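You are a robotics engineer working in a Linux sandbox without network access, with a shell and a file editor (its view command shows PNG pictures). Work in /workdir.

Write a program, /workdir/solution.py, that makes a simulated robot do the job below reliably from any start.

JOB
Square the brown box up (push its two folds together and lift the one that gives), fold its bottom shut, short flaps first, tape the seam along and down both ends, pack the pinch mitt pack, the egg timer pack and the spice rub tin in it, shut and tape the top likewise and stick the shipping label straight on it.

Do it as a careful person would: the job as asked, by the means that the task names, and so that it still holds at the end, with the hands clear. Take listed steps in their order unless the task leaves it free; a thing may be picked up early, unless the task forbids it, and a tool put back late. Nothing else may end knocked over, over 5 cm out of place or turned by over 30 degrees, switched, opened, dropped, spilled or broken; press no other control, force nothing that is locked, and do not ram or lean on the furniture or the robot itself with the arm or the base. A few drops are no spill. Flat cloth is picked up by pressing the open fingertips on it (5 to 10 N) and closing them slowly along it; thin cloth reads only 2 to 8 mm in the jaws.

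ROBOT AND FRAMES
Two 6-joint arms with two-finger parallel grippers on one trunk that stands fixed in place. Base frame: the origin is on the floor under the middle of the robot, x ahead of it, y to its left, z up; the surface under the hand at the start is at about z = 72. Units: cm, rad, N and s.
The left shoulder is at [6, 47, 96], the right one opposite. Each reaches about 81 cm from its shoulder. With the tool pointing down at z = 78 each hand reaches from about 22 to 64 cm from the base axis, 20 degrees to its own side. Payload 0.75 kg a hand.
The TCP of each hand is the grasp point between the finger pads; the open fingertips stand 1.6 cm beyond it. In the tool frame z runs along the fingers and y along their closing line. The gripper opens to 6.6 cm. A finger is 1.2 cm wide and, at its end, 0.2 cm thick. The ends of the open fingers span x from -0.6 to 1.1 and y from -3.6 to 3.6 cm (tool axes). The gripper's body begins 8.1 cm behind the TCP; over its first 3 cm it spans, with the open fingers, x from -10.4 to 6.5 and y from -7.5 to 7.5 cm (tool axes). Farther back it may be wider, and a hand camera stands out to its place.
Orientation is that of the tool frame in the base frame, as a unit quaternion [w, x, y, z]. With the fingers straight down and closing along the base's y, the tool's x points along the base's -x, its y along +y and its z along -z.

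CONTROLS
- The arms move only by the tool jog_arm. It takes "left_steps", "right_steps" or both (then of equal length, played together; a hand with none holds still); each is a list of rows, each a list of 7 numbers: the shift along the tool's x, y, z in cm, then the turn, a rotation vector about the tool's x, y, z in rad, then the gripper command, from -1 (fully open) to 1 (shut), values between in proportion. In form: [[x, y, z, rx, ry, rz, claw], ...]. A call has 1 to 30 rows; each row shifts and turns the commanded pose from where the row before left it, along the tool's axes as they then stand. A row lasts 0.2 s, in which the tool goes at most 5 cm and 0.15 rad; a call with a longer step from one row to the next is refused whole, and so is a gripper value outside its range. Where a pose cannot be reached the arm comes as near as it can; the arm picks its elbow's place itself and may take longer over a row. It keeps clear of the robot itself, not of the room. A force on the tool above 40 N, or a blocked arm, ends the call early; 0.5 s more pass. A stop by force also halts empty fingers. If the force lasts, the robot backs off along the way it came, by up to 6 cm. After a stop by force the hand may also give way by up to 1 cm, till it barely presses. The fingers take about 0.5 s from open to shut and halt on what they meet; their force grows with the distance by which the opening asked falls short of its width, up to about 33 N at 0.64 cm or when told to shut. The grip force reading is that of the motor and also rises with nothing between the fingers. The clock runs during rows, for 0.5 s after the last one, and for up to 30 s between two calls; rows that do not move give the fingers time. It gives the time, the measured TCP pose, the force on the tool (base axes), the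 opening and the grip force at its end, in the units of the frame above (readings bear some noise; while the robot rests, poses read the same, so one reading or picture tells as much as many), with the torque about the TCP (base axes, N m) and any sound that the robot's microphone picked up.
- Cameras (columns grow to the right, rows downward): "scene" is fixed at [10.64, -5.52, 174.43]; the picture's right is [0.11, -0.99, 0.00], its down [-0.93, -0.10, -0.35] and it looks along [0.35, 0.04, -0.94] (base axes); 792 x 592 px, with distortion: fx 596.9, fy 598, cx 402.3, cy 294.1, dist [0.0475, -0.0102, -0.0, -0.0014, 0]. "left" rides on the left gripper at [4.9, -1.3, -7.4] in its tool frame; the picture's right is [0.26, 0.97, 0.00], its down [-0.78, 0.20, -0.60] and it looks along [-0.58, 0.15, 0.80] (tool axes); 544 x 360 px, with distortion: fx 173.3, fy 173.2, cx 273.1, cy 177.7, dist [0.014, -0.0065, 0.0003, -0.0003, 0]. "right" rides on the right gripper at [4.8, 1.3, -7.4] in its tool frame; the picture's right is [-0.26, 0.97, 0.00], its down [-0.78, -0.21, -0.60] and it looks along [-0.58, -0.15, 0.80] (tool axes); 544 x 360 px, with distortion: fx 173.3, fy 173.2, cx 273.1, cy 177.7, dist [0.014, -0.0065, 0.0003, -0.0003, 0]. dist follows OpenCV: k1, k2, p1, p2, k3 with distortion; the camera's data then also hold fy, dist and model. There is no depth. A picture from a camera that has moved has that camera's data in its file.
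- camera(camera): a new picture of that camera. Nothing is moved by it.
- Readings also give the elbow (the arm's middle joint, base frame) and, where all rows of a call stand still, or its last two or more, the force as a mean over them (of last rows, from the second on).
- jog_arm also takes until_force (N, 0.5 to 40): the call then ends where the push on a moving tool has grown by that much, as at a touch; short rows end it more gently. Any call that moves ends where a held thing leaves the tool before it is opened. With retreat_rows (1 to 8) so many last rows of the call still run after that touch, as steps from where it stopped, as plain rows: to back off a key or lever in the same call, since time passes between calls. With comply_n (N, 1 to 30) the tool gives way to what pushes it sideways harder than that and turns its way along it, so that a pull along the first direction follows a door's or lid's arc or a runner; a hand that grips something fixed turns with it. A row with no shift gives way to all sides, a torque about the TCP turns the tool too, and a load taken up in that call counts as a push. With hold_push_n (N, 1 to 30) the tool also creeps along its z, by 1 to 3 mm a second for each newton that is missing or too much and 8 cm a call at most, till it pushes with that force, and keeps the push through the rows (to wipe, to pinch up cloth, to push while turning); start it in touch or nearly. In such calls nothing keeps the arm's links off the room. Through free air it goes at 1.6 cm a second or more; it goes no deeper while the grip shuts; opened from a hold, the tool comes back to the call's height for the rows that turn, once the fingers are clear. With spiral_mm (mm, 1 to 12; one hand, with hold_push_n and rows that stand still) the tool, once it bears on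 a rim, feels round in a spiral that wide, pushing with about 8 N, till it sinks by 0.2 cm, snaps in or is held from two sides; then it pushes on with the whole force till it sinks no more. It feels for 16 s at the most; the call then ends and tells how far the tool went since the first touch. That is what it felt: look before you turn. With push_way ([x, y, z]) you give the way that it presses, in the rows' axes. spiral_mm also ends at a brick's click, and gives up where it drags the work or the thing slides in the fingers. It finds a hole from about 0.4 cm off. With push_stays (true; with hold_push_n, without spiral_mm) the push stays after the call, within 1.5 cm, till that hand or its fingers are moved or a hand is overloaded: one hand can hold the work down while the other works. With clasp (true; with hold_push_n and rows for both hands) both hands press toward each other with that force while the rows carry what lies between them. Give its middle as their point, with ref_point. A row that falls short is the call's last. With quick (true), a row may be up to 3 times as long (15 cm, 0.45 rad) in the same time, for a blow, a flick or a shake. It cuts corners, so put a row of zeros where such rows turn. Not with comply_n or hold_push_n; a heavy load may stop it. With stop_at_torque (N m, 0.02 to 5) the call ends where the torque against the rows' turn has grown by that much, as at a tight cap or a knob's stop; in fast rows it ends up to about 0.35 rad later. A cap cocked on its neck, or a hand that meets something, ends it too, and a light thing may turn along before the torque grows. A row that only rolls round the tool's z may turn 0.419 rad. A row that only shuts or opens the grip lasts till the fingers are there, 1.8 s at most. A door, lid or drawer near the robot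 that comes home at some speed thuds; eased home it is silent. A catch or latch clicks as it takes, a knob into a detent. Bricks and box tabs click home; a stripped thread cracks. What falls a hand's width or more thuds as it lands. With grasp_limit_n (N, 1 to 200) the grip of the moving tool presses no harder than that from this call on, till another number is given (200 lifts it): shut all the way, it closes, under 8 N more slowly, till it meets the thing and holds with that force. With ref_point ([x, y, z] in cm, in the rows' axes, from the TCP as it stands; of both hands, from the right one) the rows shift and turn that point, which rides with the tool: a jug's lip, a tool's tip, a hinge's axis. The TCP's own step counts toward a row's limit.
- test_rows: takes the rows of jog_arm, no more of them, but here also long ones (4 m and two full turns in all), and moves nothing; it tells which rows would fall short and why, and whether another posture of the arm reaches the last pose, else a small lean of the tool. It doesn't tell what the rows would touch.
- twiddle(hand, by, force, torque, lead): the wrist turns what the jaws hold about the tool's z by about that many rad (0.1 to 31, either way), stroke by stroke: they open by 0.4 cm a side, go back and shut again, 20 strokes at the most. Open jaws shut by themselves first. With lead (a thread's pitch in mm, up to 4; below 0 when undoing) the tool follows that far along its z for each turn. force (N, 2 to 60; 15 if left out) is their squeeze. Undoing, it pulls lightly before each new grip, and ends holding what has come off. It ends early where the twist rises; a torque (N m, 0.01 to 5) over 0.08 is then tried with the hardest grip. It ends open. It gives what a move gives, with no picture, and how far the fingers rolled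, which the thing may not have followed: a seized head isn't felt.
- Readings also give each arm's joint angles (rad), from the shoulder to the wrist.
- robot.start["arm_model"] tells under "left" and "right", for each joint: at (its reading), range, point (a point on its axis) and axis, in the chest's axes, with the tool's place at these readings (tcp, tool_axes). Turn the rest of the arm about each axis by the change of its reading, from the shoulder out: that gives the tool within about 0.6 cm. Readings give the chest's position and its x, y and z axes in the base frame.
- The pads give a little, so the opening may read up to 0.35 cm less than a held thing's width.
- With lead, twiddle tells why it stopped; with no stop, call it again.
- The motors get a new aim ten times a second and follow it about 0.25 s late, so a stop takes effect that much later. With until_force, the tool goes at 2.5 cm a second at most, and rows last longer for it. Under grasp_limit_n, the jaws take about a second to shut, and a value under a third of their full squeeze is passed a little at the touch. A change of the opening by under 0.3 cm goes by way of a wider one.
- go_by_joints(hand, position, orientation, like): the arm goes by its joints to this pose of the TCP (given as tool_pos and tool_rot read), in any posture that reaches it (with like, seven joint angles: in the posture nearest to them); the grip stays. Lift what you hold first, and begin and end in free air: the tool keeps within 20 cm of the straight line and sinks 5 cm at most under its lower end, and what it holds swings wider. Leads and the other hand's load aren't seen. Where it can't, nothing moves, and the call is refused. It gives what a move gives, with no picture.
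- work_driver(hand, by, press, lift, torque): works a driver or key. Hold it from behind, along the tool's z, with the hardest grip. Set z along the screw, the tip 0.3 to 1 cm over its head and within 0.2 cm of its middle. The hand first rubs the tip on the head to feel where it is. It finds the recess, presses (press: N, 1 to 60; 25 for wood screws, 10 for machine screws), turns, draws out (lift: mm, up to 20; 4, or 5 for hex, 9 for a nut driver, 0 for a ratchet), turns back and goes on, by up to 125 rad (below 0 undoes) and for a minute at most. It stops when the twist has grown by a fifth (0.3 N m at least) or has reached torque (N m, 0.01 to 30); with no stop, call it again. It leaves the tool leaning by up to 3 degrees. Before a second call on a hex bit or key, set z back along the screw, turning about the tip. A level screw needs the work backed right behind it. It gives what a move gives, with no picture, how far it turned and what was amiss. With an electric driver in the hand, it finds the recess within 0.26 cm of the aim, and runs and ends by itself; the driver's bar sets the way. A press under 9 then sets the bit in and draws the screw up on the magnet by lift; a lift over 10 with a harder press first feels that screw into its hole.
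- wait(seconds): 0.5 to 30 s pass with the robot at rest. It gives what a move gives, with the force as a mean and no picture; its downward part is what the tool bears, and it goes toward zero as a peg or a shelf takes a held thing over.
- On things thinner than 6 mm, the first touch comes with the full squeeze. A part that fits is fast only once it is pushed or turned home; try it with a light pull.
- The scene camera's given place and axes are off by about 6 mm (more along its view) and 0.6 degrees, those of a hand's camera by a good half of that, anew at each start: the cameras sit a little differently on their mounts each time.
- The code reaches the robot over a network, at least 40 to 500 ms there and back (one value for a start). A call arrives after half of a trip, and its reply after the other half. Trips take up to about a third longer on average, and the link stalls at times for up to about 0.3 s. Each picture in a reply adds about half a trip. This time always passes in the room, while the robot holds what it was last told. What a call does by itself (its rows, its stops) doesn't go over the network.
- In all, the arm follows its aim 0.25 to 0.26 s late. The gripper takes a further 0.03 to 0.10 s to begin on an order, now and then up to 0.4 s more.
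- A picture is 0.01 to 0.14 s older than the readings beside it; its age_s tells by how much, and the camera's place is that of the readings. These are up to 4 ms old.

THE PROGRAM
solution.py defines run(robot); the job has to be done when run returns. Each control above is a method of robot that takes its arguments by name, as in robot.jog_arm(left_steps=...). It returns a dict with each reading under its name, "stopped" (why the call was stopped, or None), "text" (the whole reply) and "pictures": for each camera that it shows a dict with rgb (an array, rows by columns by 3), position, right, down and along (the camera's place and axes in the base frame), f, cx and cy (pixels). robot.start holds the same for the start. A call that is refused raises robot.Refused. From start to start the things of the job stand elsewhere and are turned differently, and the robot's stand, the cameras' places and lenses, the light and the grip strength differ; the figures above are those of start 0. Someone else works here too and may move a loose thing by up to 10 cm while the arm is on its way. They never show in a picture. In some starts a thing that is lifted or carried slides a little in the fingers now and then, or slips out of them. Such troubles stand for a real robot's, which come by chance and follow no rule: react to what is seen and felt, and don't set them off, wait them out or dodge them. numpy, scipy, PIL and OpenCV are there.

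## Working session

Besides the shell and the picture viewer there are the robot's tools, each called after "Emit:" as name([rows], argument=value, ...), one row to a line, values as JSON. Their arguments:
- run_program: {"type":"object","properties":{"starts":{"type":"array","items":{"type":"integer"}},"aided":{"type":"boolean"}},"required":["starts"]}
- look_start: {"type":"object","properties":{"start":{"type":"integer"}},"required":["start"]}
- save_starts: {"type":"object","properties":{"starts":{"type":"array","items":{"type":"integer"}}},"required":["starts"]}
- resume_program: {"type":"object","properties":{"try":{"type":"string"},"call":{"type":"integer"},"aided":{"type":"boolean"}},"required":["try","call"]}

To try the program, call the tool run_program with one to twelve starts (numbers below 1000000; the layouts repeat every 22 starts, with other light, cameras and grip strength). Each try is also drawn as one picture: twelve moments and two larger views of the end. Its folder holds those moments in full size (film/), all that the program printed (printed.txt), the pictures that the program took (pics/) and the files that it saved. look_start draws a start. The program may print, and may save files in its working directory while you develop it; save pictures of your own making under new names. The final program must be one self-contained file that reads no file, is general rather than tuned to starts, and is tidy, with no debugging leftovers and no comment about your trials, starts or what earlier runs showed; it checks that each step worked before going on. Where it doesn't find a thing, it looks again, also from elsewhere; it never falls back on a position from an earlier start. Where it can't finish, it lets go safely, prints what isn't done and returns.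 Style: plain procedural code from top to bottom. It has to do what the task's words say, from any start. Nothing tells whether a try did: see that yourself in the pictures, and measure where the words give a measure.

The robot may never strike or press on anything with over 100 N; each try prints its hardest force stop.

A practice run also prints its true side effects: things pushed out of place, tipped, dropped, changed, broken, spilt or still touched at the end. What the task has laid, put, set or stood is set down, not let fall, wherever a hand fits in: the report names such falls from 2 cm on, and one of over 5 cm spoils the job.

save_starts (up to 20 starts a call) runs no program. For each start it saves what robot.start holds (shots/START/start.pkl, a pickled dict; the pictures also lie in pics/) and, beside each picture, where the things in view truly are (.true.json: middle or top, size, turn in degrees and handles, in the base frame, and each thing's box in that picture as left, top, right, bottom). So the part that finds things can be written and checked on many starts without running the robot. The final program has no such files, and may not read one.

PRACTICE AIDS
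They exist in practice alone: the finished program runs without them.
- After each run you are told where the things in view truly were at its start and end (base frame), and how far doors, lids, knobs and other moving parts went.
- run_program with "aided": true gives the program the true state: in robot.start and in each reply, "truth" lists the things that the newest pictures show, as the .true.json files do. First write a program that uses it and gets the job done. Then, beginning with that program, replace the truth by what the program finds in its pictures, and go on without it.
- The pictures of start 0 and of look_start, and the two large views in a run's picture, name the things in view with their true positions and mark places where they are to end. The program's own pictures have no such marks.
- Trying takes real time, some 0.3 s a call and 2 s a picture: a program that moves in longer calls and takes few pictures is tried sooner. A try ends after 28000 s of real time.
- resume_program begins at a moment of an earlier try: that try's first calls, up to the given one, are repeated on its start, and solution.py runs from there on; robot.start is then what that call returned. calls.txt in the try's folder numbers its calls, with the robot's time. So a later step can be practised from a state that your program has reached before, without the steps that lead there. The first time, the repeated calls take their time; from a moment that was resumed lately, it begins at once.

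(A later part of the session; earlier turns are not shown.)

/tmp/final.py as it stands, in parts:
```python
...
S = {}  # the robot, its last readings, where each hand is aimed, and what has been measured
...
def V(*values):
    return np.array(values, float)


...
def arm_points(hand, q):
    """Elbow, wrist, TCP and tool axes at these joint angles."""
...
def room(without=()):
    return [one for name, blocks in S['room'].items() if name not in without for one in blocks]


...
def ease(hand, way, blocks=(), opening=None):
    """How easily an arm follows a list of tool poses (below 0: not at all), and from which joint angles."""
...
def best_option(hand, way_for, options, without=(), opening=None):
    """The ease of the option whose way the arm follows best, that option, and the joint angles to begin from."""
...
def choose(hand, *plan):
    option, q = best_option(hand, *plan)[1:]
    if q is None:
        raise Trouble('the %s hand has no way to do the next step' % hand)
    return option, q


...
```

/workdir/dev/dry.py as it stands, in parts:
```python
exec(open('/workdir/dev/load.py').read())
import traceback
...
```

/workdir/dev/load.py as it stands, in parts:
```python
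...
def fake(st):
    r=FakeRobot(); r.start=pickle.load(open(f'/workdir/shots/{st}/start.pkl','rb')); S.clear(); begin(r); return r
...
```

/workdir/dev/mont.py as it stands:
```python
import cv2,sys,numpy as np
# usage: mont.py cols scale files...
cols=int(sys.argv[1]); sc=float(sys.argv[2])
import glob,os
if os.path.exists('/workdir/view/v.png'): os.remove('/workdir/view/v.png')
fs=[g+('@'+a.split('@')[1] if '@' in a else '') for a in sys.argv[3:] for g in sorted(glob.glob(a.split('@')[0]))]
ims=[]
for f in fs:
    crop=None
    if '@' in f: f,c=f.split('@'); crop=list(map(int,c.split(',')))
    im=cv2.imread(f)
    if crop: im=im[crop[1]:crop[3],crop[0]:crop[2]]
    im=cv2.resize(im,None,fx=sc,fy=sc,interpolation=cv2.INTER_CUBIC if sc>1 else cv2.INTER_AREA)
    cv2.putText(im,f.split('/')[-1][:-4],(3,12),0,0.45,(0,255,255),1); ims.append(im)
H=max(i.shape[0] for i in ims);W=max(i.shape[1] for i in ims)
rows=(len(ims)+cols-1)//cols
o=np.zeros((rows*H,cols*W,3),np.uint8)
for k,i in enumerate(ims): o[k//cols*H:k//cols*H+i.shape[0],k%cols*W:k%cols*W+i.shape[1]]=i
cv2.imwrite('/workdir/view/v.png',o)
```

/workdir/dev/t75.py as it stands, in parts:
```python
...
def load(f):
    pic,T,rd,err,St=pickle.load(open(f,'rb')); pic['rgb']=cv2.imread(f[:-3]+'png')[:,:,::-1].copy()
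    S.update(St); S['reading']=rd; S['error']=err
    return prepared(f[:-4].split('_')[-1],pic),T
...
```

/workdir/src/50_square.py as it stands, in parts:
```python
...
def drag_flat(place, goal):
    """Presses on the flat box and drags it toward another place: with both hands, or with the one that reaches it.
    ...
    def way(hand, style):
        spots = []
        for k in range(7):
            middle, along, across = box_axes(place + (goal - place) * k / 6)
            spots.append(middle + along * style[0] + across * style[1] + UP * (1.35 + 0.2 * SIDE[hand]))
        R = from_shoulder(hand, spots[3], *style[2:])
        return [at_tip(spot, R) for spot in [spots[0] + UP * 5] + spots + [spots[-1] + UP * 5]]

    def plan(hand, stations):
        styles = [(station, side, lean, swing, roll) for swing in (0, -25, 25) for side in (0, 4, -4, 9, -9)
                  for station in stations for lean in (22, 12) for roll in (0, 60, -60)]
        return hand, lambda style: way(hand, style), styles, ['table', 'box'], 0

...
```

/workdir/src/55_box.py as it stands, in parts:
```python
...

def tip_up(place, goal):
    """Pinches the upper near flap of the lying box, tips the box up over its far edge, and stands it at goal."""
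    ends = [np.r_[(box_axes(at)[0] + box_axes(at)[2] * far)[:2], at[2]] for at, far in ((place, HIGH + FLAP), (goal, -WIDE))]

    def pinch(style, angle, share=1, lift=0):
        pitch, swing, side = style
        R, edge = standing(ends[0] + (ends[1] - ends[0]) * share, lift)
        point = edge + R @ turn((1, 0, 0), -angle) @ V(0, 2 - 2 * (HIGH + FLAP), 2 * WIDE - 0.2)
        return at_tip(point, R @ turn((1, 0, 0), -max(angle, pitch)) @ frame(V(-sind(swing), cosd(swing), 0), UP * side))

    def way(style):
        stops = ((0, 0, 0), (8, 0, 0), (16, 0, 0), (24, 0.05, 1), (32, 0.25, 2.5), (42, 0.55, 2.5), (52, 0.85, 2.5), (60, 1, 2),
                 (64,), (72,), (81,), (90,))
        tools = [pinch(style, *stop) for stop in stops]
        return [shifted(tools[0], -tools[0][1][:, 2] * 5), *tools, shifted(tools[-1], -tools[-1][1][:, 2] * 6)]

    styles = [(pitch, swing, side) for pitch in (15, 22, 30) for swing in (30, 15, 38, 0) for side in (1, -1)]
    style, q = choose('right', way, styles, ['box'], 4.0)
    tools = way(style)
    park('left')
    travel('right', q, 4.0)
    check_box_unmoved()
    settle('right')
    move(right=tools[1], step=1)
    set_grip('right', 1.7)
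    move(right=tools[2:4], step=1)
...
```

View /workdir/view/v.png

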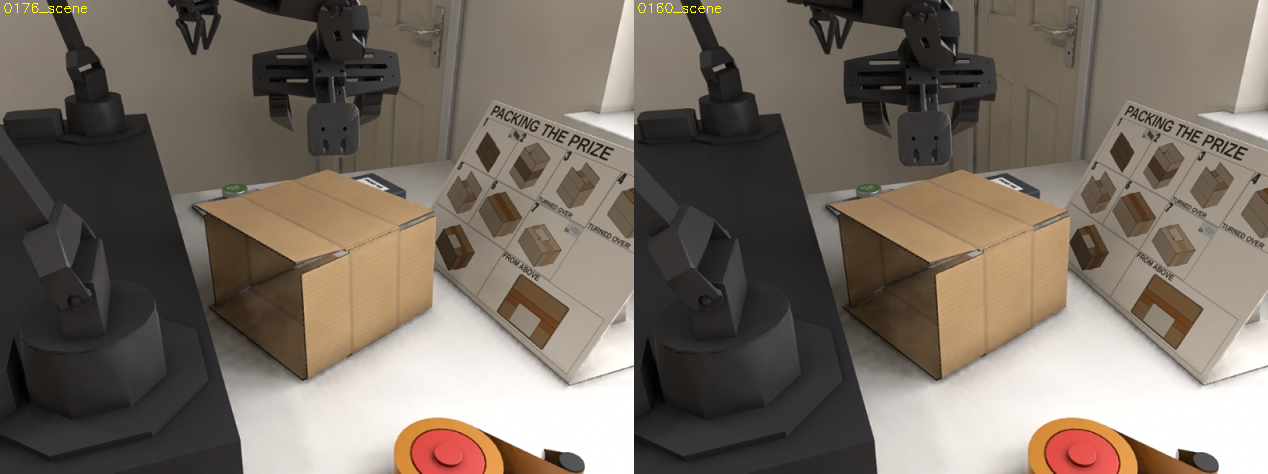

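```bash
cd /workdir && dev/L 095 130 2 2 150 | grep -v " tip \[" | head -50; sed -n 1,242p src/50_square.py
```

```text
=== 2 square the box up go 0 call 48 t81 cpu 8
 saw [54] flat [28.35 -31.23 -68.78] ERR [0.05 -0.43 -0.78] [405 0.84] 
 berth [34 -21 -1.57] -90.0 0.6382155604996006 -1.24166316307321
 choose right (np.float64(0.65), (6, 9, 12, -25, 0))
 unmoved flat box 0.49 0.47 [1.2 0 0 ]
 saw [68] flat [30.5 -28.92 -63.1 ] ERR [0.1 -0.22 -0.1 ] [469 0.9] 
 berth [34 -21 -1.57] -90.0 0.6467244327691367 -0.7542474312092114
 choose right (np.float64(0.82), (6, 9, 12, -25, 0))
 unmoved flat box 0.57 0.57 [0 0 0]
 saw [83] flat [31.69 -28.19 -60.76] ERR [0.09 -0.39 0.24] [486 0.93] 
 berth [34 -21 -1.57] -90.0 0.6473212514043633 -0.7088960086062035
 choose right (np.float64(0.89), (6, 9, 12, -25, 0))
 unmoved flat box 0.62 0.62 [0 0 0]
 saw [98] flat [32.45 -26.34 -58.69] ERR [0.15 -0.24 -0.69] [487 0.94] 
 berth [34 -21 -1.57] -90.0 0.6507870996730416 -0.8999878890902061
 choose right (np.float64(0.97), (6, 9, 12, -25, 0))
 unmoved flat box 0.61 0.64 [0 -1.2 0 ]
 saw [112] flat [32.47 -26.37 -58.73] ERR [0.17 -0.27 -0.73] [481 0.93] 
 berth [34 -21 -1.57] -90.0 0.6507855119231599 -0.8972800111664567
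 anchor (np.float64(-10.211165986185835), (44, -20, 270, 3), np.float64(93.8660428344248))
 choose right (np.float64(0.99), (13, -1, 0))
 unmoved flat box 0.58 0.58 [0 0 0]
 floor [0.15 0.14] [-8 0 12]
 floor [0.14 0.13] [-11 0 15]
# rise [130] t240 lw:67 | ([33.2, -26.2, 72.2], -60.0, 0)
 span 33.90321190750356
 bend 0.13 [0.11 0.01 0.03] [-4 -7 22]
 bend 0.13 [0.03 0.25 0.03] [10 -3 16]
 bend 0.13 [-0.27 0.83 0.02] [12 -1 17]
 bend 0.13 [0.23 -0.11 -0.13] [16 -2 13]
 bend 0.13 [0.23 -0.09 -0.18] [5 -5 25]
# upright [137] t251 lw:91 | ([33.3, -26.3, 72.3], -60.0, 1)
 bend 0.13 [-0.27 0.82 -0.29] [14 4 15]
 bend 0.13 [-0.03 0.3 -0.27] [15 4 16]
 bend 0.13 [0.12 0.06 -0.28] [15 4 15]
 bend 0.13 [0.3 -0.68 -0.35] [11 -3 10]
 bend 0.13 [-0.92 -0.02 -1.27] [3 -0 7]
 bend 0.13 [-0.92 -0.15 -1.24] [3 -1 6]
 bend 0.13 [-0.64 -0.48 -1.07] [3 -2 12]
# over [152] t276 lw:135 | ([36.7, -25.8, 72.2], -68.0, 0)
 saw [160] box [36.97 -26.05 -67.48] [-3 14 0 -7 4] ERR [0.37 -0.7 -0.16] [0.81 0.29 0.27 0.13 0.15 0.2 ] lw:93


# ---------------------------------------------------------------- squaring the box up
# The flat box's place is the middle of its lower long wall, and the heading from its left fold to its right one.

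TIP_CORNERS = V(*[(x, y, 1.6) for x in (-0.35, 0.85) for y in (-0.2, 0.2)])


def from_shoulder(hand, point, lean, swing, roll):
    """Tool axes that lean from the hand's shoulder toward a point, or by a swing to one side of it."""
    toward = rz(np.radians(swing)) @ unit((point - shoulder(hand)) * V(1, 1, 0))
    return frame(leaning(toward, lean), np.cross(UP, toward)) @ rz(np.radians(roll))


def drag_flat(place, goal):
    """Presses on the flat box and drags it toward another place: with both hands, or with the one that reaches it.

    The fingers stay nearly upright, for only then do the pads bear on the card.
    """
    def way(hand, style):
        spots = []
        for k in range(7):
            middle, along, across = box_axes(place + (goal - place) * k / 6)
            spots.append(middle + along * style[0] + across * style[1] + UP * (1.35 + 0.2 * SIDE[hand]))
        R = from_shoulder(hand, spots[3], *style[2:])
        return [at_tip(spot, R) for spot in [spots[0] + UP * 5] + spots + [spots[-1] + UP * 5]]

    def plan(hand, stations):
        styles = [(station, side, lean, swing, roll) for swing in (0, -25, 25) for side in (0, 4, -4, 9, -9)
                  for station in stations for lean in (22, 12) for roll in (0, 60, -60)]
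        return hand, lambda style: way(hand, style), styles, ['table', 'box'], 0

    plans = [plan('left', [-9]), plan('right', [19, 14])]
    if best_option(*plans[0])[0] < 0.15:
        plans = [plan('right', [6])]
    ways = {}
    for hand, *rest in plans:
        style, q = choose(hand, *rest)
        ways[hand] = way(hand, style)
        travel(hand, q, 0)
    check_unmoved('flat box', flat_shape, CARD, place)
    move(**{hand: shifted(way[1], UP * 0.8) for hand, way in ways.items()}, step=1.5)
    settle(*ways)

    def pressed(hand, tool, drag):
        pull = unit(ways[hand][-2][0] - ways[hand][1][0])
        return pressing(hand, tool, tool[0] + tool[1][:, 2] * 1.6, pull * drag - UP * 6)

    move(**{hand: pressed(hand, way[1], 0) for hand, way in ways.items()}, step=0.5)
    move(**{hand: [pressed(hand, tool, 3) for tool in way[1:-1]] for hand, way in ways.items()}, step=0.8, rest=2)
    show('dragged', list(ways))
    move(**{hand: way[-2:] for hand, way in ways.items()}, step=1)


def ridge(angle):
    """Where the right fold is, along the box and above the table, when the end walls stand at this angle."""
    return 12 + 16 * cosd(angle), 0.4 + 16 * sind(angle)


def hook(place, style, x, z):
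    """The right hand, 5 cm open, with its outer fingertip at a point and the other one above the box."""
    lean, side, offset = style
    middle, along, across = box_axes(place)
    return at_tip(middle + along * x + across * offset + UP * z, frame(leaning(-along, lean), along * side), 2.5 * side)


def anchor(place, style, x, z):
    """The shut left hand with its foremost corner so far along the box and its lowest one so high."""
    lean, azimuth, roll, offset = style
    middle, along, across = box_axes(place)
    toward = rz(place[2] + np.radians(azimuth))[:, 0]
    R = frame(leaning(toward, lean), np.cross(UP, toward)) @ rz(np.radians(roll))
    corners = TIP_CORNERS @ R.T
    foremost = corners[(corners @ along).argmax()]
    return middle + along * x + across * offset + UP * z - V(*foremost[:2], corners[:, 2].min()), R


def anchor_style(place):
    """The best way to set the left hand against its fold, and how steeply the wall may rise beside it."""
    middle, along, _ = box_axes(place)
    blocks, best, body = room(['table', 'box']), (-np.inf, None, 0), hand_points('left', 0)
    for style in itertools.product((22, 30, 38, 44), (0, 20, -20, 40, -40), range(0, 360, 30), (0, 3, -3)):
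        p, R = anchor(place, style, -12.9, 0)
        corners, points = (np.split(np.vstack([TIP_CORNERS, body[body[:, 2] < 0]]) @ R.T + p - middle, [4]))
        inward, up = points @ along + 12.9, points[:, 2]
        steepest = np.degrees(np.arctan2(up, inward))[np.hypot(inward, up) < 17.5].min()
        merit = min(steepest - 95, 0) - 0.04 * abs(style[1]) - 0.6 * abs(style[3])
        if corners[(corners @ along).argmax(), 2] < 0.5 and up.min() > 1 and merit > best[0]:
            score = ease('left', from_above((p, R), 6) + [(p - along * 2 + UP * 8, R)], blocks, 0)[0]
            if score > 0.15:
                best = max(best, (merit - 15 * max(0, 0.7 - score), style, steepest), key=lambda entry: entry[0])
    note('   anchor', best)
    if best[1] is None:
        raise Trouble('the left hand cannot get at the fold of the box')
    return best[1:]


def flat_points(place, angles=(2,)):
    """Points round the box as it lies on its side with its end walls at these angles."""
    points = []
    for angle in angles:
        x, z = ridge(angle)
        corners = V((-12.3, 0.4), (12, 0.4), (x, z), (x - 24, z), (-12.3, 0.4))
        points += [(u, v, w) for a, b in zip(corners, corners[1:]) for u, w in np.linspace(a, b, 10, endpoint=False)
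                   for v in np.linspace(-13.2, 13.2, 7)]
    return V(*points) @ rz(place[2]).T + V(place[0], place[1], TABLE)


def flat_berth(place, gain):
    """The nearest place where the flat box has room to open and both hands have room at its folds, if it gains so much."""
    around, things = room(['table', 'box']), [one for name in SIZES for one in S['room'][name]]
    least = min(0.5, clearance(flat_points(place), around))

    def merit(goal):
        middle, along, _ = box_axes(goal)
        left, hooks = middle - along * 12 + UP * 0.5, [hook(goal, (9, -1, offset), 28.8, 0) for offset in (0, -3, 3)]
        margins = [(66 - np.linalg.norm((left - shoulder('left'))[:2])) / 4, (22 - abs(np.degrees(goal[2]) + 87)) / 10,
                   clearance(left[None], S['room']['tray']) / 3, clearance(left[None], things) / 8,
                   max(clearance(hand_points('right', 5) @ R.T + p, S['room']['gun']) for p, R in hooks) / 2]
        if min(margins) > 0:
            margins.append(clearance(flat_points(goal, (2, 60, 100, 135)), around) / 1.5 + 0.2)
        return min(1, *margins) - 0.1 * np.maximum(1 - V(*margins), 0).sum() - 0.008 * np.linalg.norm((goal - place) * V(1, 1, 20))

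    goals = [V(x, y, np.radians(heading)) for x in range(34, 45, 2) for y in range(-26, -3) for heading in (-96, -90, -84, -78)]
    for goal in sorted(goals, key=merit, reverse=True):
        if merit(goal) < merit(place) + gain * np.clip(merit(place) + 0.6, 0.3, 1):
            return place
        passes = min(clearance(flat_points(place + (goal - place) * k / 5), around) for k in range(1, 5))
        if passes > least - 0.4 and np.linalg.norm((goal - place) * V(1, 1, 20)) > 1.8:
            note('   berth', goal, np.degrees(goal[2]), merit(goal), merit(place))
            return goal
    return place


def square_up(place, angle, push):
    """Pushes the two folds together, lifts the right one, and bends the walls past upright so that they stay up.

    The end walls stand at an angle to begin with; push is the force that opens a flat box.
    """
    along = box_axes(place)[1]
    stance, steepest = anchor_style(place)

    def lifting_way(style):
        return from_above(hook(place, style, 28.8, 0), 7) + [hook(place, style, *ridge(a)) for a in range(10, 136, 25)]

    styles = [(lean, side, offset) for offset in (0, -3, 3) for lean in (13, 9) for side in (-1, 1)]
    style, q = choose('right', lifting_way, styles, ['table', 'box'], 5)
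    edge, height = ridge(angle) if angle else (28, 0)

    def folds(out, left, right):
        return dict(left=anchor(place, stance, -12 - out, left), right=hook(place, style, edge + out, height + right))

    travel('right', joints_for('right', folds(0.9, 0, 7)['right'], q), 5)
    travel('left', ease('left', from_above(folds(0.9, 0, 0)['left'], 6), room(['table', 'box']), 0)[1], 0)
    if not angle:
        check_unmoved('flat box', flat_shape, CARD, place)
    move(**folds(0.9, 1.5, 1.8), step=1.5)
    settle(*HANDS)
    depth = V(-0.3, -0.15)
    for _ in range(2):
        move(**folds(0.9, *depth), step=0.4, rest=2)
        floor = V(*[pose(hand)[0][2] - tool[0][2] for hand, tool in folds(0.9, 0, 0).items()])
        depth = np.minimum(depth, floor - 0.4)
        note('   floor', floor, force('right').round())
    if max(floor) > 0.9 and not angle:
        raise Trouble('a hand has come down on the box')
    low = 0 if angle else floor[1]
    under = -0.4 if angle else 0.9
    move(**folds(0.9, floor[0] + 0.12, low + under), step=0.4, rest=2)
    settle(*HANDS, within=0.1)
    move(**folds(-0.2, floor[0] + 0.12, low + under), step=0.3)
    if angle < 60:
        move(right=[hook(place, style, edge - 2, height + low + under)] + [hook(place, style, 25.2, 5)] * (not angle), step=0.4)
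        inward = (aim('right')[1].T @ -along).tolist()
        move(right=aim('right'), rest=10, hold_push_n=9 if angle else push, push_way=inward)
        move(right=shifted(aim('right'), UP * (14 - max(height, 5))), step=0.35, rest=2, hold_push_n=9 if angle else push, push_way=inward)
        th('rise')
        move(right=aim('right'), rest=15, hold_push_n=7, push_way=inward)
        take_stock('right', -along * 8)
        span = np.linalg.norm(tip('right', 2.5 * style[1]) - tip('left'))
        note('   span', span)
        if not 29 < span < 38:
            relax('right')
            move(right=[hook(place, style, 12 + 15 * cosd(a), 16 * sind(a)) for a in (35, 20, 8) if a > angle] or aim('right'), step=0.6)
            raise Trouble('the box did not open')
    shift = (pose('left')[0] - folds(0, 0, 0)['left'][0]) @ along

    def bend(angles, newtons):
        """Follows the right fold while pressing on it, which keeps the box from sliding."""
        nonlocal low
        for x, z in map(ridge, angles):
            for _ in range(3):
                tool = hook(place, style, x + shift, z + low)
                if not move(right=pressing('right', tool, tool[0], -UP * newtons), step=0.5, until_force=30):
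                    break
                low += 0.3
            note('     bend', round(low, 2), pose('right')[0] - tool[0], force('right').round())
            bear_up('right', gain=0.6, reach=2.6)

    upright = steepest - 5
    bend(np.linspace(max(angle, 68), upright, 4), 3)
    bend([upright], 8)
    th('upright')
    move(left=[shifted(aim('left'), along * x + UP * z) for x, z in ((-1, 1), (-3, 8))], step=2)
    note_box(box_numbers(place), 'on its side')
    park('left')
    bend(np.arange(upright + 5, 108, 5), 9)
    bend((112, 118, 124, 129), 6)
    th('over')
    S['robot'].wait(seconds=10)
    relax('right')
    move(right=[hook(place, style, ridge(a)[0] + shift, ridge(a)[1] + up) for a, up in ((120, 0.3), (105, 0.8), (90, 2), (84, 7))], step=1)
    take_stock('right')


def open_box():
    """Squares the box up, from flat or from where an earlier go has left it."""
    place = S['box'][:3]
    if S['stance'] == 'on its side':
        find_box(*[(box_numbers(place, skew=skew), 'on its side') for skew in (0, 20, 40, 55, 70, 85)])
        place = S['box'][:3]
    angle = 90 - np.degrees(S['box'][3]) if S['stance'] == 'on its side' else 0
    if angle < 14:
        angle = 0
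        for drags_left in (4, 3, 2, 1, 0):
            middle = standing(place)[1] + 8 * rz(place[2])[:, 0]
            seen = find_flat([watch(hand, middle, 25, -105 * SIDE[hand]) for hand in HANDS] + [look('scene')], place, 12, 24)
            place = look_for('flat box', 'right', find_flat, place, 14, 45, distance=30) if seen is None else seen
            note_flat(place)
            goal = flat_berth(place, 0.55 if S['goes'] else 0.75 - 0.15 * drags_left)
            if goal is place or not drags_left:
                break
            goal = place + (goal - place) / np.ceil(np.linalg.norm(goal - place) / 8)
            drag_flat(place, goal)
            note_flat(goal)
            place = goal
    if angle < 82:
        S['stance'] = 'on its side'
        square_up(place, angle, 15 + 3 * S['goes'])
        find_box(*[(box_numbers(place, skew=skew), 'on its side') for skew in (0, 20, 40, 55, 70, 85)])
    if abs(S['box'][3]) > np.radians(12):
        raise Trouble('the box does not stay square')
```

```bash
cd /workdir && for r in "092 108" "086 86" "085 64"; do echo "-- $r"; dev/L $r 2 2 120 | grep "saw.*flat\|berth\|choose\|anchor" | sed 's/np.float64//g' | head -16; done; echo; dev/L 095 130 2 2 150 | grep dragged; python3 dev/mont.py 3 0.55 runs/095_start130/0054_scene.png runs/095_start130/0068_scene.png runs/095_start130/0112_scene.png runs/095_start130/0050_left.png runs/095_start130/009[3-7]_left.png runs/095_start130/010[7-9]_left.png
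```

```text
-- 092 108
 saw [57] flat [28.49 -30.97 -68.63] ERR [0.19 -0.17 -0.63] [480 0.86] 
 berth [34 -21 -1.57] -90.0 0.5800950804554327 -0.8028858153406695
 choose right ((0.62), (6, 9, 12, -25, 0))
 saw [71] flat [31.15 -28.12 -68.58] ERR [0.25 -0.12 -0.58] [510 0.95] 
 berth [34 -21 -1.57] -90.0 0.6034073564310225 -0.3082687053756459
 choose right ((0.78), (6, 9, 12, -25, 0))
 saw [85] flat [33.08 -25.11 -68.44] ERR [0.28 -0.11 -0.44] [493 0.96] 
 berth [34 -21 -1.57] -90.0 0.6200440875601201 -3.4947546077749982
 choose right ((0.93), (6, 9, 12, -25, 0))
 saw [100] flat [32.64 -24.58 -68.06] ERR [0.24 -0.08 -0.06] [482 0.95] 
 berth [34 -21 -1.57] -90.0 0.6205440937067833 -3.62876383367175
 choose right ((0.93), (6, 9, 12, -25, 0))
 saw [114] flat [32.72 -24.55 -67.93] ERR [0.22 -0.15 0.07] [492 0.96] 
 berth [34 -21 -1.57] -90.0 0.6204451712873132 -3.62876383367175
 anchor ((-4.785473796100906), (44, -20, 270, 0), (93.86604283442483))
 choose right ((0.99), (13, -1, 0))
-- 086 86
 saw [54] flat [27.48 -30.74 -68.04] ERR [-0.82 0.06 -0.04] [462 0.84] 
 berth [34 -22 -1.57] -90.0 0.4021473016964809 -0.6853002006429065
 choose left ((0.44), (9, 45, 0, 0))
 choose right ((1.0), (4, 45, 0, 0))
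 saw [77] flat [29.08 -29.22 -75.92] ERR [-0.72 0.08 0.08] [480 0.9] 
 berth [34 -22 -1.57] -90.0 0.42859639874866595 -0.41312793725532515
 choose left ((0.32), (9, 45, 0, 0))
 choose right ((1.0), (4, 45, 0, 0))
 saw [99] flat [30.22 -28.44 -81.85] ERR [-0.78 0.06 0.15] [488 0.91] 
 berth [34 -22 -1.57] -90.0 0.4448465006004674 -0.35814097907451625
 choose left ((0.26), (0, 35, 0, -60))
 choose right ((1.0), (4, 45, 0, 0))
 saw [121] flat [30.12 -28.31 -78.81] ERR [-0.68 -0.11 0.19] [446 0.9] 
 berth [34 -22 -1.57] -90.0 0.44180909897115084 -0.29161888170941097
 choose left ((0.28), (9, 45, 0, 0))
 choose right ((1.0), (4, 45, 0, 0))
-- 085 64
 saw [57] flat [28.17 -31 -68.55] ERR [-0.13 -0.2 -0.55] [462 0.87] 
 berth [34 -21 -1.57] -90.0 0.7149568234899886 -0.7892122396285899
 choose left ((0.22), (9, 45, 0, 0))
 choose right ((1.0), (4, 45, 0, 0))
 saw [80] flat [29.82 -29.63 -77.37] ERR [-0.08 -0.13 -0.37] [475 0.93] 
 berth [34 -21 -1.57] -90.0 0.7408155144325367 -0.5734048908491296
 choose left ((0.21), (4, 45, 0, 0))
 choose right ((1.0), (4, 45, 0, 0))
 saw [104] flat [30.91 -28.78 -83.18] ERR [-0.19 -0.18 -0.18] [484 0.95] 
 berth [34 -21 -1.57] -90.0 0.7556350791419488 -0.5118644822206626
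 choose left ((0.19), (0, 45, 0, -60))
 choose right ((0.97), (4, 45, 0, 0))
 saw [129] flat [31.98 -28.25 -88.13] ERR [-0.02 -0.15 -0.13] [504 0.97] 
 berth [34 -21 -1.57] -90.0 0.7648086544439842 -0.5583094173002898
 choose left ((0.27), (-4, 45, -25, 0))
 choose right ((1.0), (9, 45, 0, 0))

dragged [61] r tip [41.07 -30.39 73.52] lag [0.21 -0.33 0.2 ] [-0 -0 -0] F [-9 -7 11] gap 0.01
dragged [76] r tip [42.62 -28.76 73.53] lag [0.48 -0.33 0.24] [-0 -0 -0] F [-9 -7 9] gap 0.01
dragged [91] r tip [43.14 -27.09 73.56] lag [0.62 -0.57 0.33] [-0 -0 -1] F [-7 -8 9] gap 0.01
dragged [105] r tip [43.06 -27.02 73.57] lag [0.56 0.45 0.67] [1 -1 -0] F [10 7 -0] gap 0.01
```

View /workdir/view/v.png

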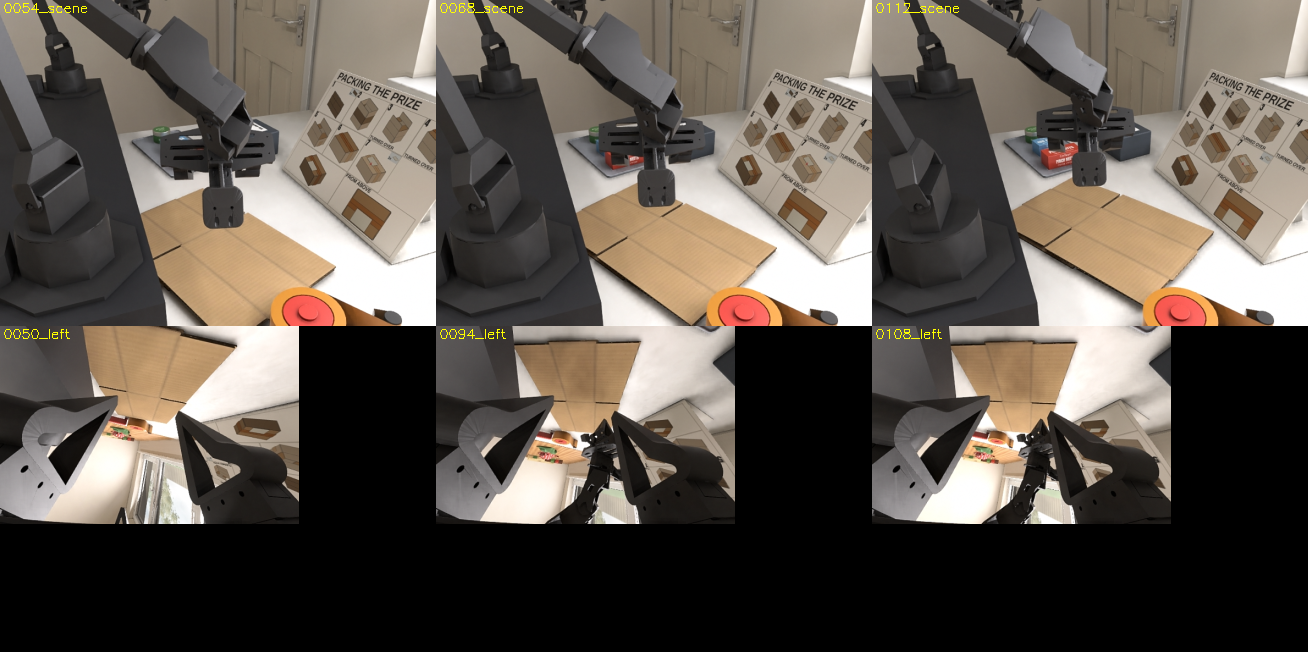

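```bash
cd /workdir && cat > dev/t99.py <<'E'
exec(open('/workdir/dev/load.py').read())
n,d,back=pickle.load(open('runs/095_start130/cp_3.pkl','rb'))
fake(0); S.update(d)
goal=V(36.5,-20,np.radians(-82)); place=S['box'][:3]
src=open('src/55_box.py').read(); s=src[src.index('def tip_up'):src.index("    style, q = choose('right', way, styles, ['box'], 4.0)")]+"    return way, styles\n"
exec(s); way,styles=tip_up(place,goal)
for st in itertools.product((22,30,40),(50,60,-15,-30,-45),(1,-1)):
    sc,q=ease('right',way(st),room(['box']),4.0)
    if q is not None and sc>0:
        e,w,p,R=arm_points('right',q)
        print(st,round(sc,2),q,'wrist',w.round())
src=open('src/50_square.py').read(); s=src[src.index('def drag_flat'):src.index("    plans = [plan('left'")].replace('(22, 12)','LEANS')+"    return plan\n"
exec(s)
G=V(34,-21,-np.pi/2)
for pl in ((28.3,-31,-68),(31,-28,-68),(32,-26.5,-68),(33,-25,-68),(32.4,-26.3,-58)):
    pl=V(pl[0],pl[1],np.radians(pl[2])); g=pl+(G-pl)/np.ceil(np.linalg.norm(G-pl)/8)
    out=[]
    for LEANS,st in (((22,12),[-9]),((22,),[-11]),((25,),[-11]),((30,),[-11]),((36,),[-11])):
        b=best_option(*drag_flat(pl,g)('left',st)); out.append((round(float(b[0]),2),b[1]))
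    print(pl[:2],out)
E
python3 dev/t99.py
```

```text
(22, 50, 1) 0.51 [-0.54  0.17  2.81  1.29  1.36 -1.16] wrist [ 19. -55.  95.]
(22, 50, -1) 0.53 [-0.55  0.15  2.83 -1.86 -1.4  -1.16] wrist [ 19. -55.  95.]
(22, 60, 1) 0.94 [-0.48  0.29  2.66  1.19  1.44 -1.1 ] wrist [ 24. -56.  94.]
(22, 60, -1) 0.76 [-0.49  0.28  2.68 -1.96 -1.48 -1.11] wrist [ 23. -56.  94.]
(22, -15, -1) 0.68 [ 1.87 -0.06  2.85 -1.24  1.28  1.05] wrist [  2. -33.  98.]
(30, 50, 1) 0.92 [-0.49  0.04  2.79  1.25  1.32 -0.9 ] wrist [ 20. -55.  97.]
(30, 50, -1) 0.83 [-0.5   0.02  2.81 -1.89 -1.36 -0.89] wrist [ 20. -55.  97.]
(30, 60, 1) 0.97 [-0.45  0.21  2.65  1.17  1.41 -0.89] wrist [ 24. -56.  95.]
(30, 60, -1) 0.96 [-0.45  0.2   2.66 -1.98 -1.45 -0.89] wrist [ 24. -56.  95.]
(30, -15, -1) 0.83 [ 1.77 -0.24  2.81 -1.18  1.19  0.76] wrist [  3. -32. 101.]
(40, 50, 1) 0.98 [-0.42 -0.06  2.74  1.19  1.28 -0.58] wrist [ 22. -54.  99.]
(40, 50, -1) 0.96 [-0.42 -0.09  2.76 -1.95 -1.32 -0.57] wrist [ 22. -54. 100.]
(40, 60, 1) 0.97 [-0.4   0.14  2.62  1.13  1.39 -0.63] wrist [ 26. -55.  97.]
(40, 60, -1) 0.96 [-0.41  0.12  2.63 -2.02 -1.43 -0.62] wrist [ 25. -55.  97.]
(40, -15, -1) 0.98 [ 1.61 -0.39  2.74 -1.04  1.1   0.39] wrist [  5. -31. 105.]
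[ 28.3 -31. ] [(0.0, None), (0.0, None), (0.0, None), (0.0, None), (0.22, (-11, 9, 36, 0, 0))]
[ 31. -28.] [(0.0, None), (0.0, None), (0.0, None), (0.31, (-11, 4, 30, 0, 0)), (0.44, (-11, 9, 36, 0, 0))]
[ 32.  -26.5] [(0.0, None), (0.0, (-11, 4, 22, 0, -60)), (0.24, (-11, 0, 25, 0, -60)), (0.54, (-11, 4, 30, 0, 0)), (0.44, (-11, 4, 36, 0, 0))]
[ 33. -25.] [(0.0, None), (0.3, (-11, 0, 22, 0, -60)), (0.51, (-11, 0, 25, 0, -60)), (0.74, (-11, 4, 30, 0, 0)), (0.64, (-11, 4, 36, 25, 0))]
[ 32.4 -26.3] [(0.0, None), (0.14, (-11, 4, 22, 0, 0)), (0.38, (-11, 4, 25, 0, 0)), (0.68, (-11, 4, 30, 0, -60)), (0.44, (-11, 9, 36, 0, 0))]
```

```bash
cd /workdir && dev/L 095 120 2 2 130 | grep "saw.*flat\|berth\|choose\|anchor\|TROUB\|===" | sed 's/np.float64//g' | head -24; dev/L 095 128 10 10 130 | sed 's/np.float64//g' | grep -v " tip \[" | head -44; sed -n '/^def take_thing/,/^def /p' src/65_pack.py
```

```text
=== 2 square the box up go 0 call 46 t81 cpu 8
 saw [52] flat [31.35 -16.5 -64.95] ERR False [556 0.97] 
 berth [34 -16 -1.57] -90.0 0.9268027317366809 -0.12922211336387376
 choose left ((0.9), (-9, 4, 22, 0, 0))
 choose right ((0.93), (14, 9, 12, -25, 0))
 saw [70] flat [36.09 -17.02 -76.09] ERR [-0.01 -0.12 -0.09] [547 0.97] 
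 berth [36 -17 -1.57] -90.0 0.9611500140552707 -0.40261627082251916
 choose left ((0.93), (-9, 0, 22, 0, 0))
 choose right ((0.93), (14, 9, 12, 0, 0))
 saw [88] flat [37.67 -16.76 -83.33] ERR [0.07 -0.16 -0.33] [534 0.97] 
 berth [36 -17 -1.57] -90.0 0.9769811030838027 -0.4645119967402792
 choose left ((0.9), (-9, 0, 22, 0, 0))
 choose right ((0.93), (14, 9, 12, 0, 0))
 saw [106] flat [36.48 -17.51 -81.78] ERR [0.08 -0.11 -0.78] [536 0.96] 
 berth [36 -17 -1.57] -90.0 0.9763775980718632 -0.4746291672782137
 choose left ((0.91), (-9, 0, 22, 0, 0))
 choose right ((0.93), (14, 9, 12, 0, 0))
 saw [124] flat [37.63 -16.73 -85.9 ] ERR [0.13 -0.13 -0.9 ] [527 0.97] 
 berth [36 -17 -1.57] -90.0 0.9825193181860509 -0.18390948813658436
 anchor ((-3.948737143345621), (44, -20, 90, 0), (94.65652899802785))
 choose right (0, None)
TROUBLE 124 Trouble the right hand has no way to do the next step [('open_box', 1520), ('square_up', 1428), ('choose', 510)]
=== 2 square the box up go 1 call 131 t255 cpu 21
 saw [144] flat [37.87 -16.75 -86.05] ERR False [532 0.95] 
=== 10 pack the spice rub tin go 0 call 367 t928 cpu 36
 relay spice rub tin ((0.6424817881161075), array([36., -3., 0., 72]), -15)
 relay spice rub tin ((0.4633095002099548), array([36 , -3 , 2.62, 72 ]), 42)
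 saw [370] spice rub tin [44.84 10.66 -0.05] ERR [0.04 -0.34 6.95] [1 1] 
 saw [374] spice rub tin [44.96 10.68 330.56] ERR [0.16 -0.32 -22.44] [0.81 1 ] 
 saw [374] spice rub tin [44.96 10.68 330.56] ERR [0.16 -0.32 -22.44] [0.81 1 ] 
 saw [385] spice rub tin [36.04 -3 -0.91] ERR [0.14 -0.2 -23.91] [0.7 0.52] 
 saw [385] spice rub tin [37.37 -4.41 0.83] ERR [1.47 -1.61 -22.17] [0.12 0.5 ] 
 saw [389] spice rub tin [35.14 -6.43 149.95] ERR [-0.76 -3.63 36.95] [0.03 0.2 ] 
 saw [389] spice rub tin [38.02 -9.56 149.07] ERR [2.12 -6.76 36.07] [0.03 0.48] 
TROUBLE 389 Trouble the spice rub tin does not show between the fingers [('<lambda>', 2432), ('pack', 2301), ('put_in', 2287), ('t
=== 10 pack the spice rub tin go 1 call 395 t1000 cpu 40
 saw [397] spice rub tin [35.93 -2.95 0.84] ERR [0.03 -0.15 -22.16] [0.92 0.86] 
 saw [404] box [37.96 -23.17 -0.09] [-1 2 1 0 -1] ERR [0.26 -0.22 -0.32] [0.82] lw:89
 place 1.19 [38 -23] 0.0
 saw [409] spice rub tin [36.01 -3 -0.04] ERR [0.11 -0.2 -23.04] [0.64 0.53] 
 saw [409] spice rub tin [37.36 -4.27 1.93] ERR [1.46 -1.47 -21.07] [0.11 0.56] 
 saw [412] spice rub tin [35.24 -6.54 149.86] ERR [-0.66 -3.74 36.86] [0.02 0.21] 
 saw [412] spice rub tin [38.13 -9.42 149.81] ERR [2.23 -6.62 36.81] [0.04 0.52] 
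TROUBLE 412 Trouble the spice rub tin does not show between the fingers [('<lambda>', 2432), ('pack', 2301), ('put_in', 2287), ('t
=== 10 pack the spice rub tin go 2 call 418 t1053 cpu 42
 saw [420] spice rub tin [35.98 -2.85 2.06] ERR [0.08 -0.05 -20.94] [0.88 0.9 ] 
 saw [427] box [37.95 -23.17 -0.07] [-1 2 1 0 -1] ERR [0.25 -0.22 -0.3 ] [0.83] lw:89
 place 1.19 [38 -23] 0.0
 saw [433] spice rub tin [36.01 -2.95 1.69] ERR [0.11 -0.15 -21.31] [0.63 0.42] 
 saw [433] spice rub tin [37.41 -3.26 3.48] ERR [1.51 -0.46 -19.52] [0.14 -0.1 ] 
 saw [437] spice rub tin [34.88 -6.35 151.36] ERR [-1.02 -3.55 38.36] [0.06 0.21] 
 saw [437] spice rub tin [37.72 -9.58 151.59] ERR [1.82 -6.78 38.59] [0.05 0.49] 
 unmoved box 0.84 0.84 [0 0 0]
# packed [450] t1118 lw:89 | ([37.8, -31.2, 77.2], -180.0, 90)
 saw [450] spice rub tin [37.95 -26.97 89.93] ERR [-0.15 -0.17 38.93] [] 
def take_thing(hand, name, lean):
    """Picks a thing up, with this lean of the hand."""
    by = V(0, 0, 0, 0)

    def above(place):
        note_thing(name, place)
        score, by[2], _ = best_grasp(hand, name, place, [lean])
        if score <= 0:
            raise Trouble('the %s hand cannot get at the %s' % (hand, name))
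        return ease(hand, from_above(thing_grasp(name, place + by, lean)), room([name]), 6.6)[1], 6.6

    place = hover_over(name, hand, above, find_thing, S[name], name) + by
    tool = thing_grasp(name, place, lean)
    move(**{hand: shifted(tool, UP * 3.5)}, step=1.5)
    settle(hand, within=0.12)
    seen = find_thing([look(hand)], place, 12, name)
    if seen is None and S['goes'] < 2:
        raise Trouble('the %s does not show between the fingers' % name)
    if seen is not None and np.hypot(*(seen - place)[:2]) > 1.5:
        raise Trouble('the %s has been moved' % name)
    move(**{hand: tool}, step=1)
    set_grip(hand, 0)
    show('at thing', [hand])
    check_grip(hand, name, SIZES[name][1] - 0.7, SIZES[name][1] + 0.3)
    del S['room'][name]
    S['held'][hand] = (thing_points(name, place) - tool[0]) @ tool[1]
    S['put back'][hand] = lambda: set_thing(hand, name, place, lean)
    move(**{hand: shifted(tool, UP * 8)}, step=1.5)
    check_grip(hand, name, SIZES[name][1] - 0.7, SIZES[name][1] + 0.3)


def set_thing(hand, name, place, lean, height=9):
```

```bash
cd /workdir && python3 dev/mont.py 2 1.2 runs/095_start128/0385_*.png runs/095_start128/0389_*.png runs/095_start120/0124_scene.png@130,100,670,460 runs/095_start120/0106_scene.png@130,100,670,460; dev/L 095 120 2 2 130 | grep "saw.*flat\|berth\|choose\|anchor\|TROUB\|===" | sed 's/np.float64//g' | tail -n +25 | head -8;  dev/L 095 120 2 2 130 | grep dragged; grep -h "saw.* gun\|saw.*tray" runs/095_start120/log.txt | head -4 | tr -s ' '
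```

```text
 berth [36 -17 -1.57] -90.0 0.9812869989682859 -0.2700739397296505
 choose left ((1.0), (-9, -4, 22, 0, 0))
 choose right ((0.93), (14, 9, 12, 0, 0))
 saw [162] flat [36.11 -17.02 -83.82] ERR [0.11 -0.12 -0.82] [534 0.95] 
 berth [36 -17 -1.57] -90.0 0.9827171731627812 -0.06857834318760994
 choose left ((0.93), (-9, 0, 22, 0, 0))
 choose right ((0.93), (14, 9, 12, 0, 0))
 saw [180] flat [36.93 -16.97 -87.95] ERR [0.13 -0.17 -0.95] [523 0.95] 
dragged [63] l tip [38.12 -7.11 73.24] lag [-1.07 -1.35 0.99] [-1 -0 -1] F [-12 13 12] gap 0.0
dragged [63] r tip [42.75 -30.81 72.98] lag [0.11 -0.06 0.02] [0 -0 0] F [10 6 -8] gap 0.0
dragged [81] l tip [36.56 -7.7 73.29] lag [-0.84 -1.05 1.09] [-1 -1 -1] F [-11 13 9] gap 0.0
dragged [81] r tip [44.59 -31.49 72.91] lag [0.14 -0 0.01] [0 -0 -0] F [11 5 -7] gap 0.01
dragged [99] l tip [35.23 -8.43 73.31] lag [1.21 -0 1.28] [-1 -1 1] F [8 -11 -1] gap 0.0
dragged [99] r tip [44.53 -31.24 72.9 ] lag [0.17 0.04 0.01] [0 -0 0] F [11 5 -7] gap 0.0
dragged [117] l tip [37.02 -7.38 73.31] lag [-0.43 -0.87 1.24] [-1 -1 -0] F [6 -15 -2] gap 0.03
dragged [117] r tip [44.43 -31.34 72.91] lag [0.09 -0.1 0.02] [0 -0 -0] F [11 4 -8] gap 0.0
dragged [155] l tip [31.26 -8.42 73.34] lag [1.03 -0.28 1.31] [-2 -1 1] F [10 -16 -3] gap 0.0
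dragged [155] r tip [44.4 -31.18 72.89] lag [0.09 0.02 0 ] [-0 0 0] F [11 4 -7] gap 0.0
dragged [173] l tip [36.36 -7.78 73.25] lag [-1.01 -1.09 1.04] [-1 -0 -1] F [-11 14 10] gap 0.0
dragged [173] r tip [44.38 -31.27 72.88] lag [-0.03 0.16 -0.01] [-0 -0 0] F [11 5 -7] gap 0.0
 saw [37] gun [ 39.57 -53.92 16.86] ERR [-0.33 0.18 -0.14] [0.93 1. ] 
 saw [43] tray [ 38.91 18.16 -40.68] ERR [-0.49 0.16 -0.68] [0.87 0.18] 
 saw [321] gun [ 39.49 -53.92 17. ] ERR [-0.41 0.18 -0. ] [0.92 0.99] 
 saw [324] gun [ 40. -53.82 16.47] ERR [ 0.1 0.28 -0.53] [0.91 0.84] 
```

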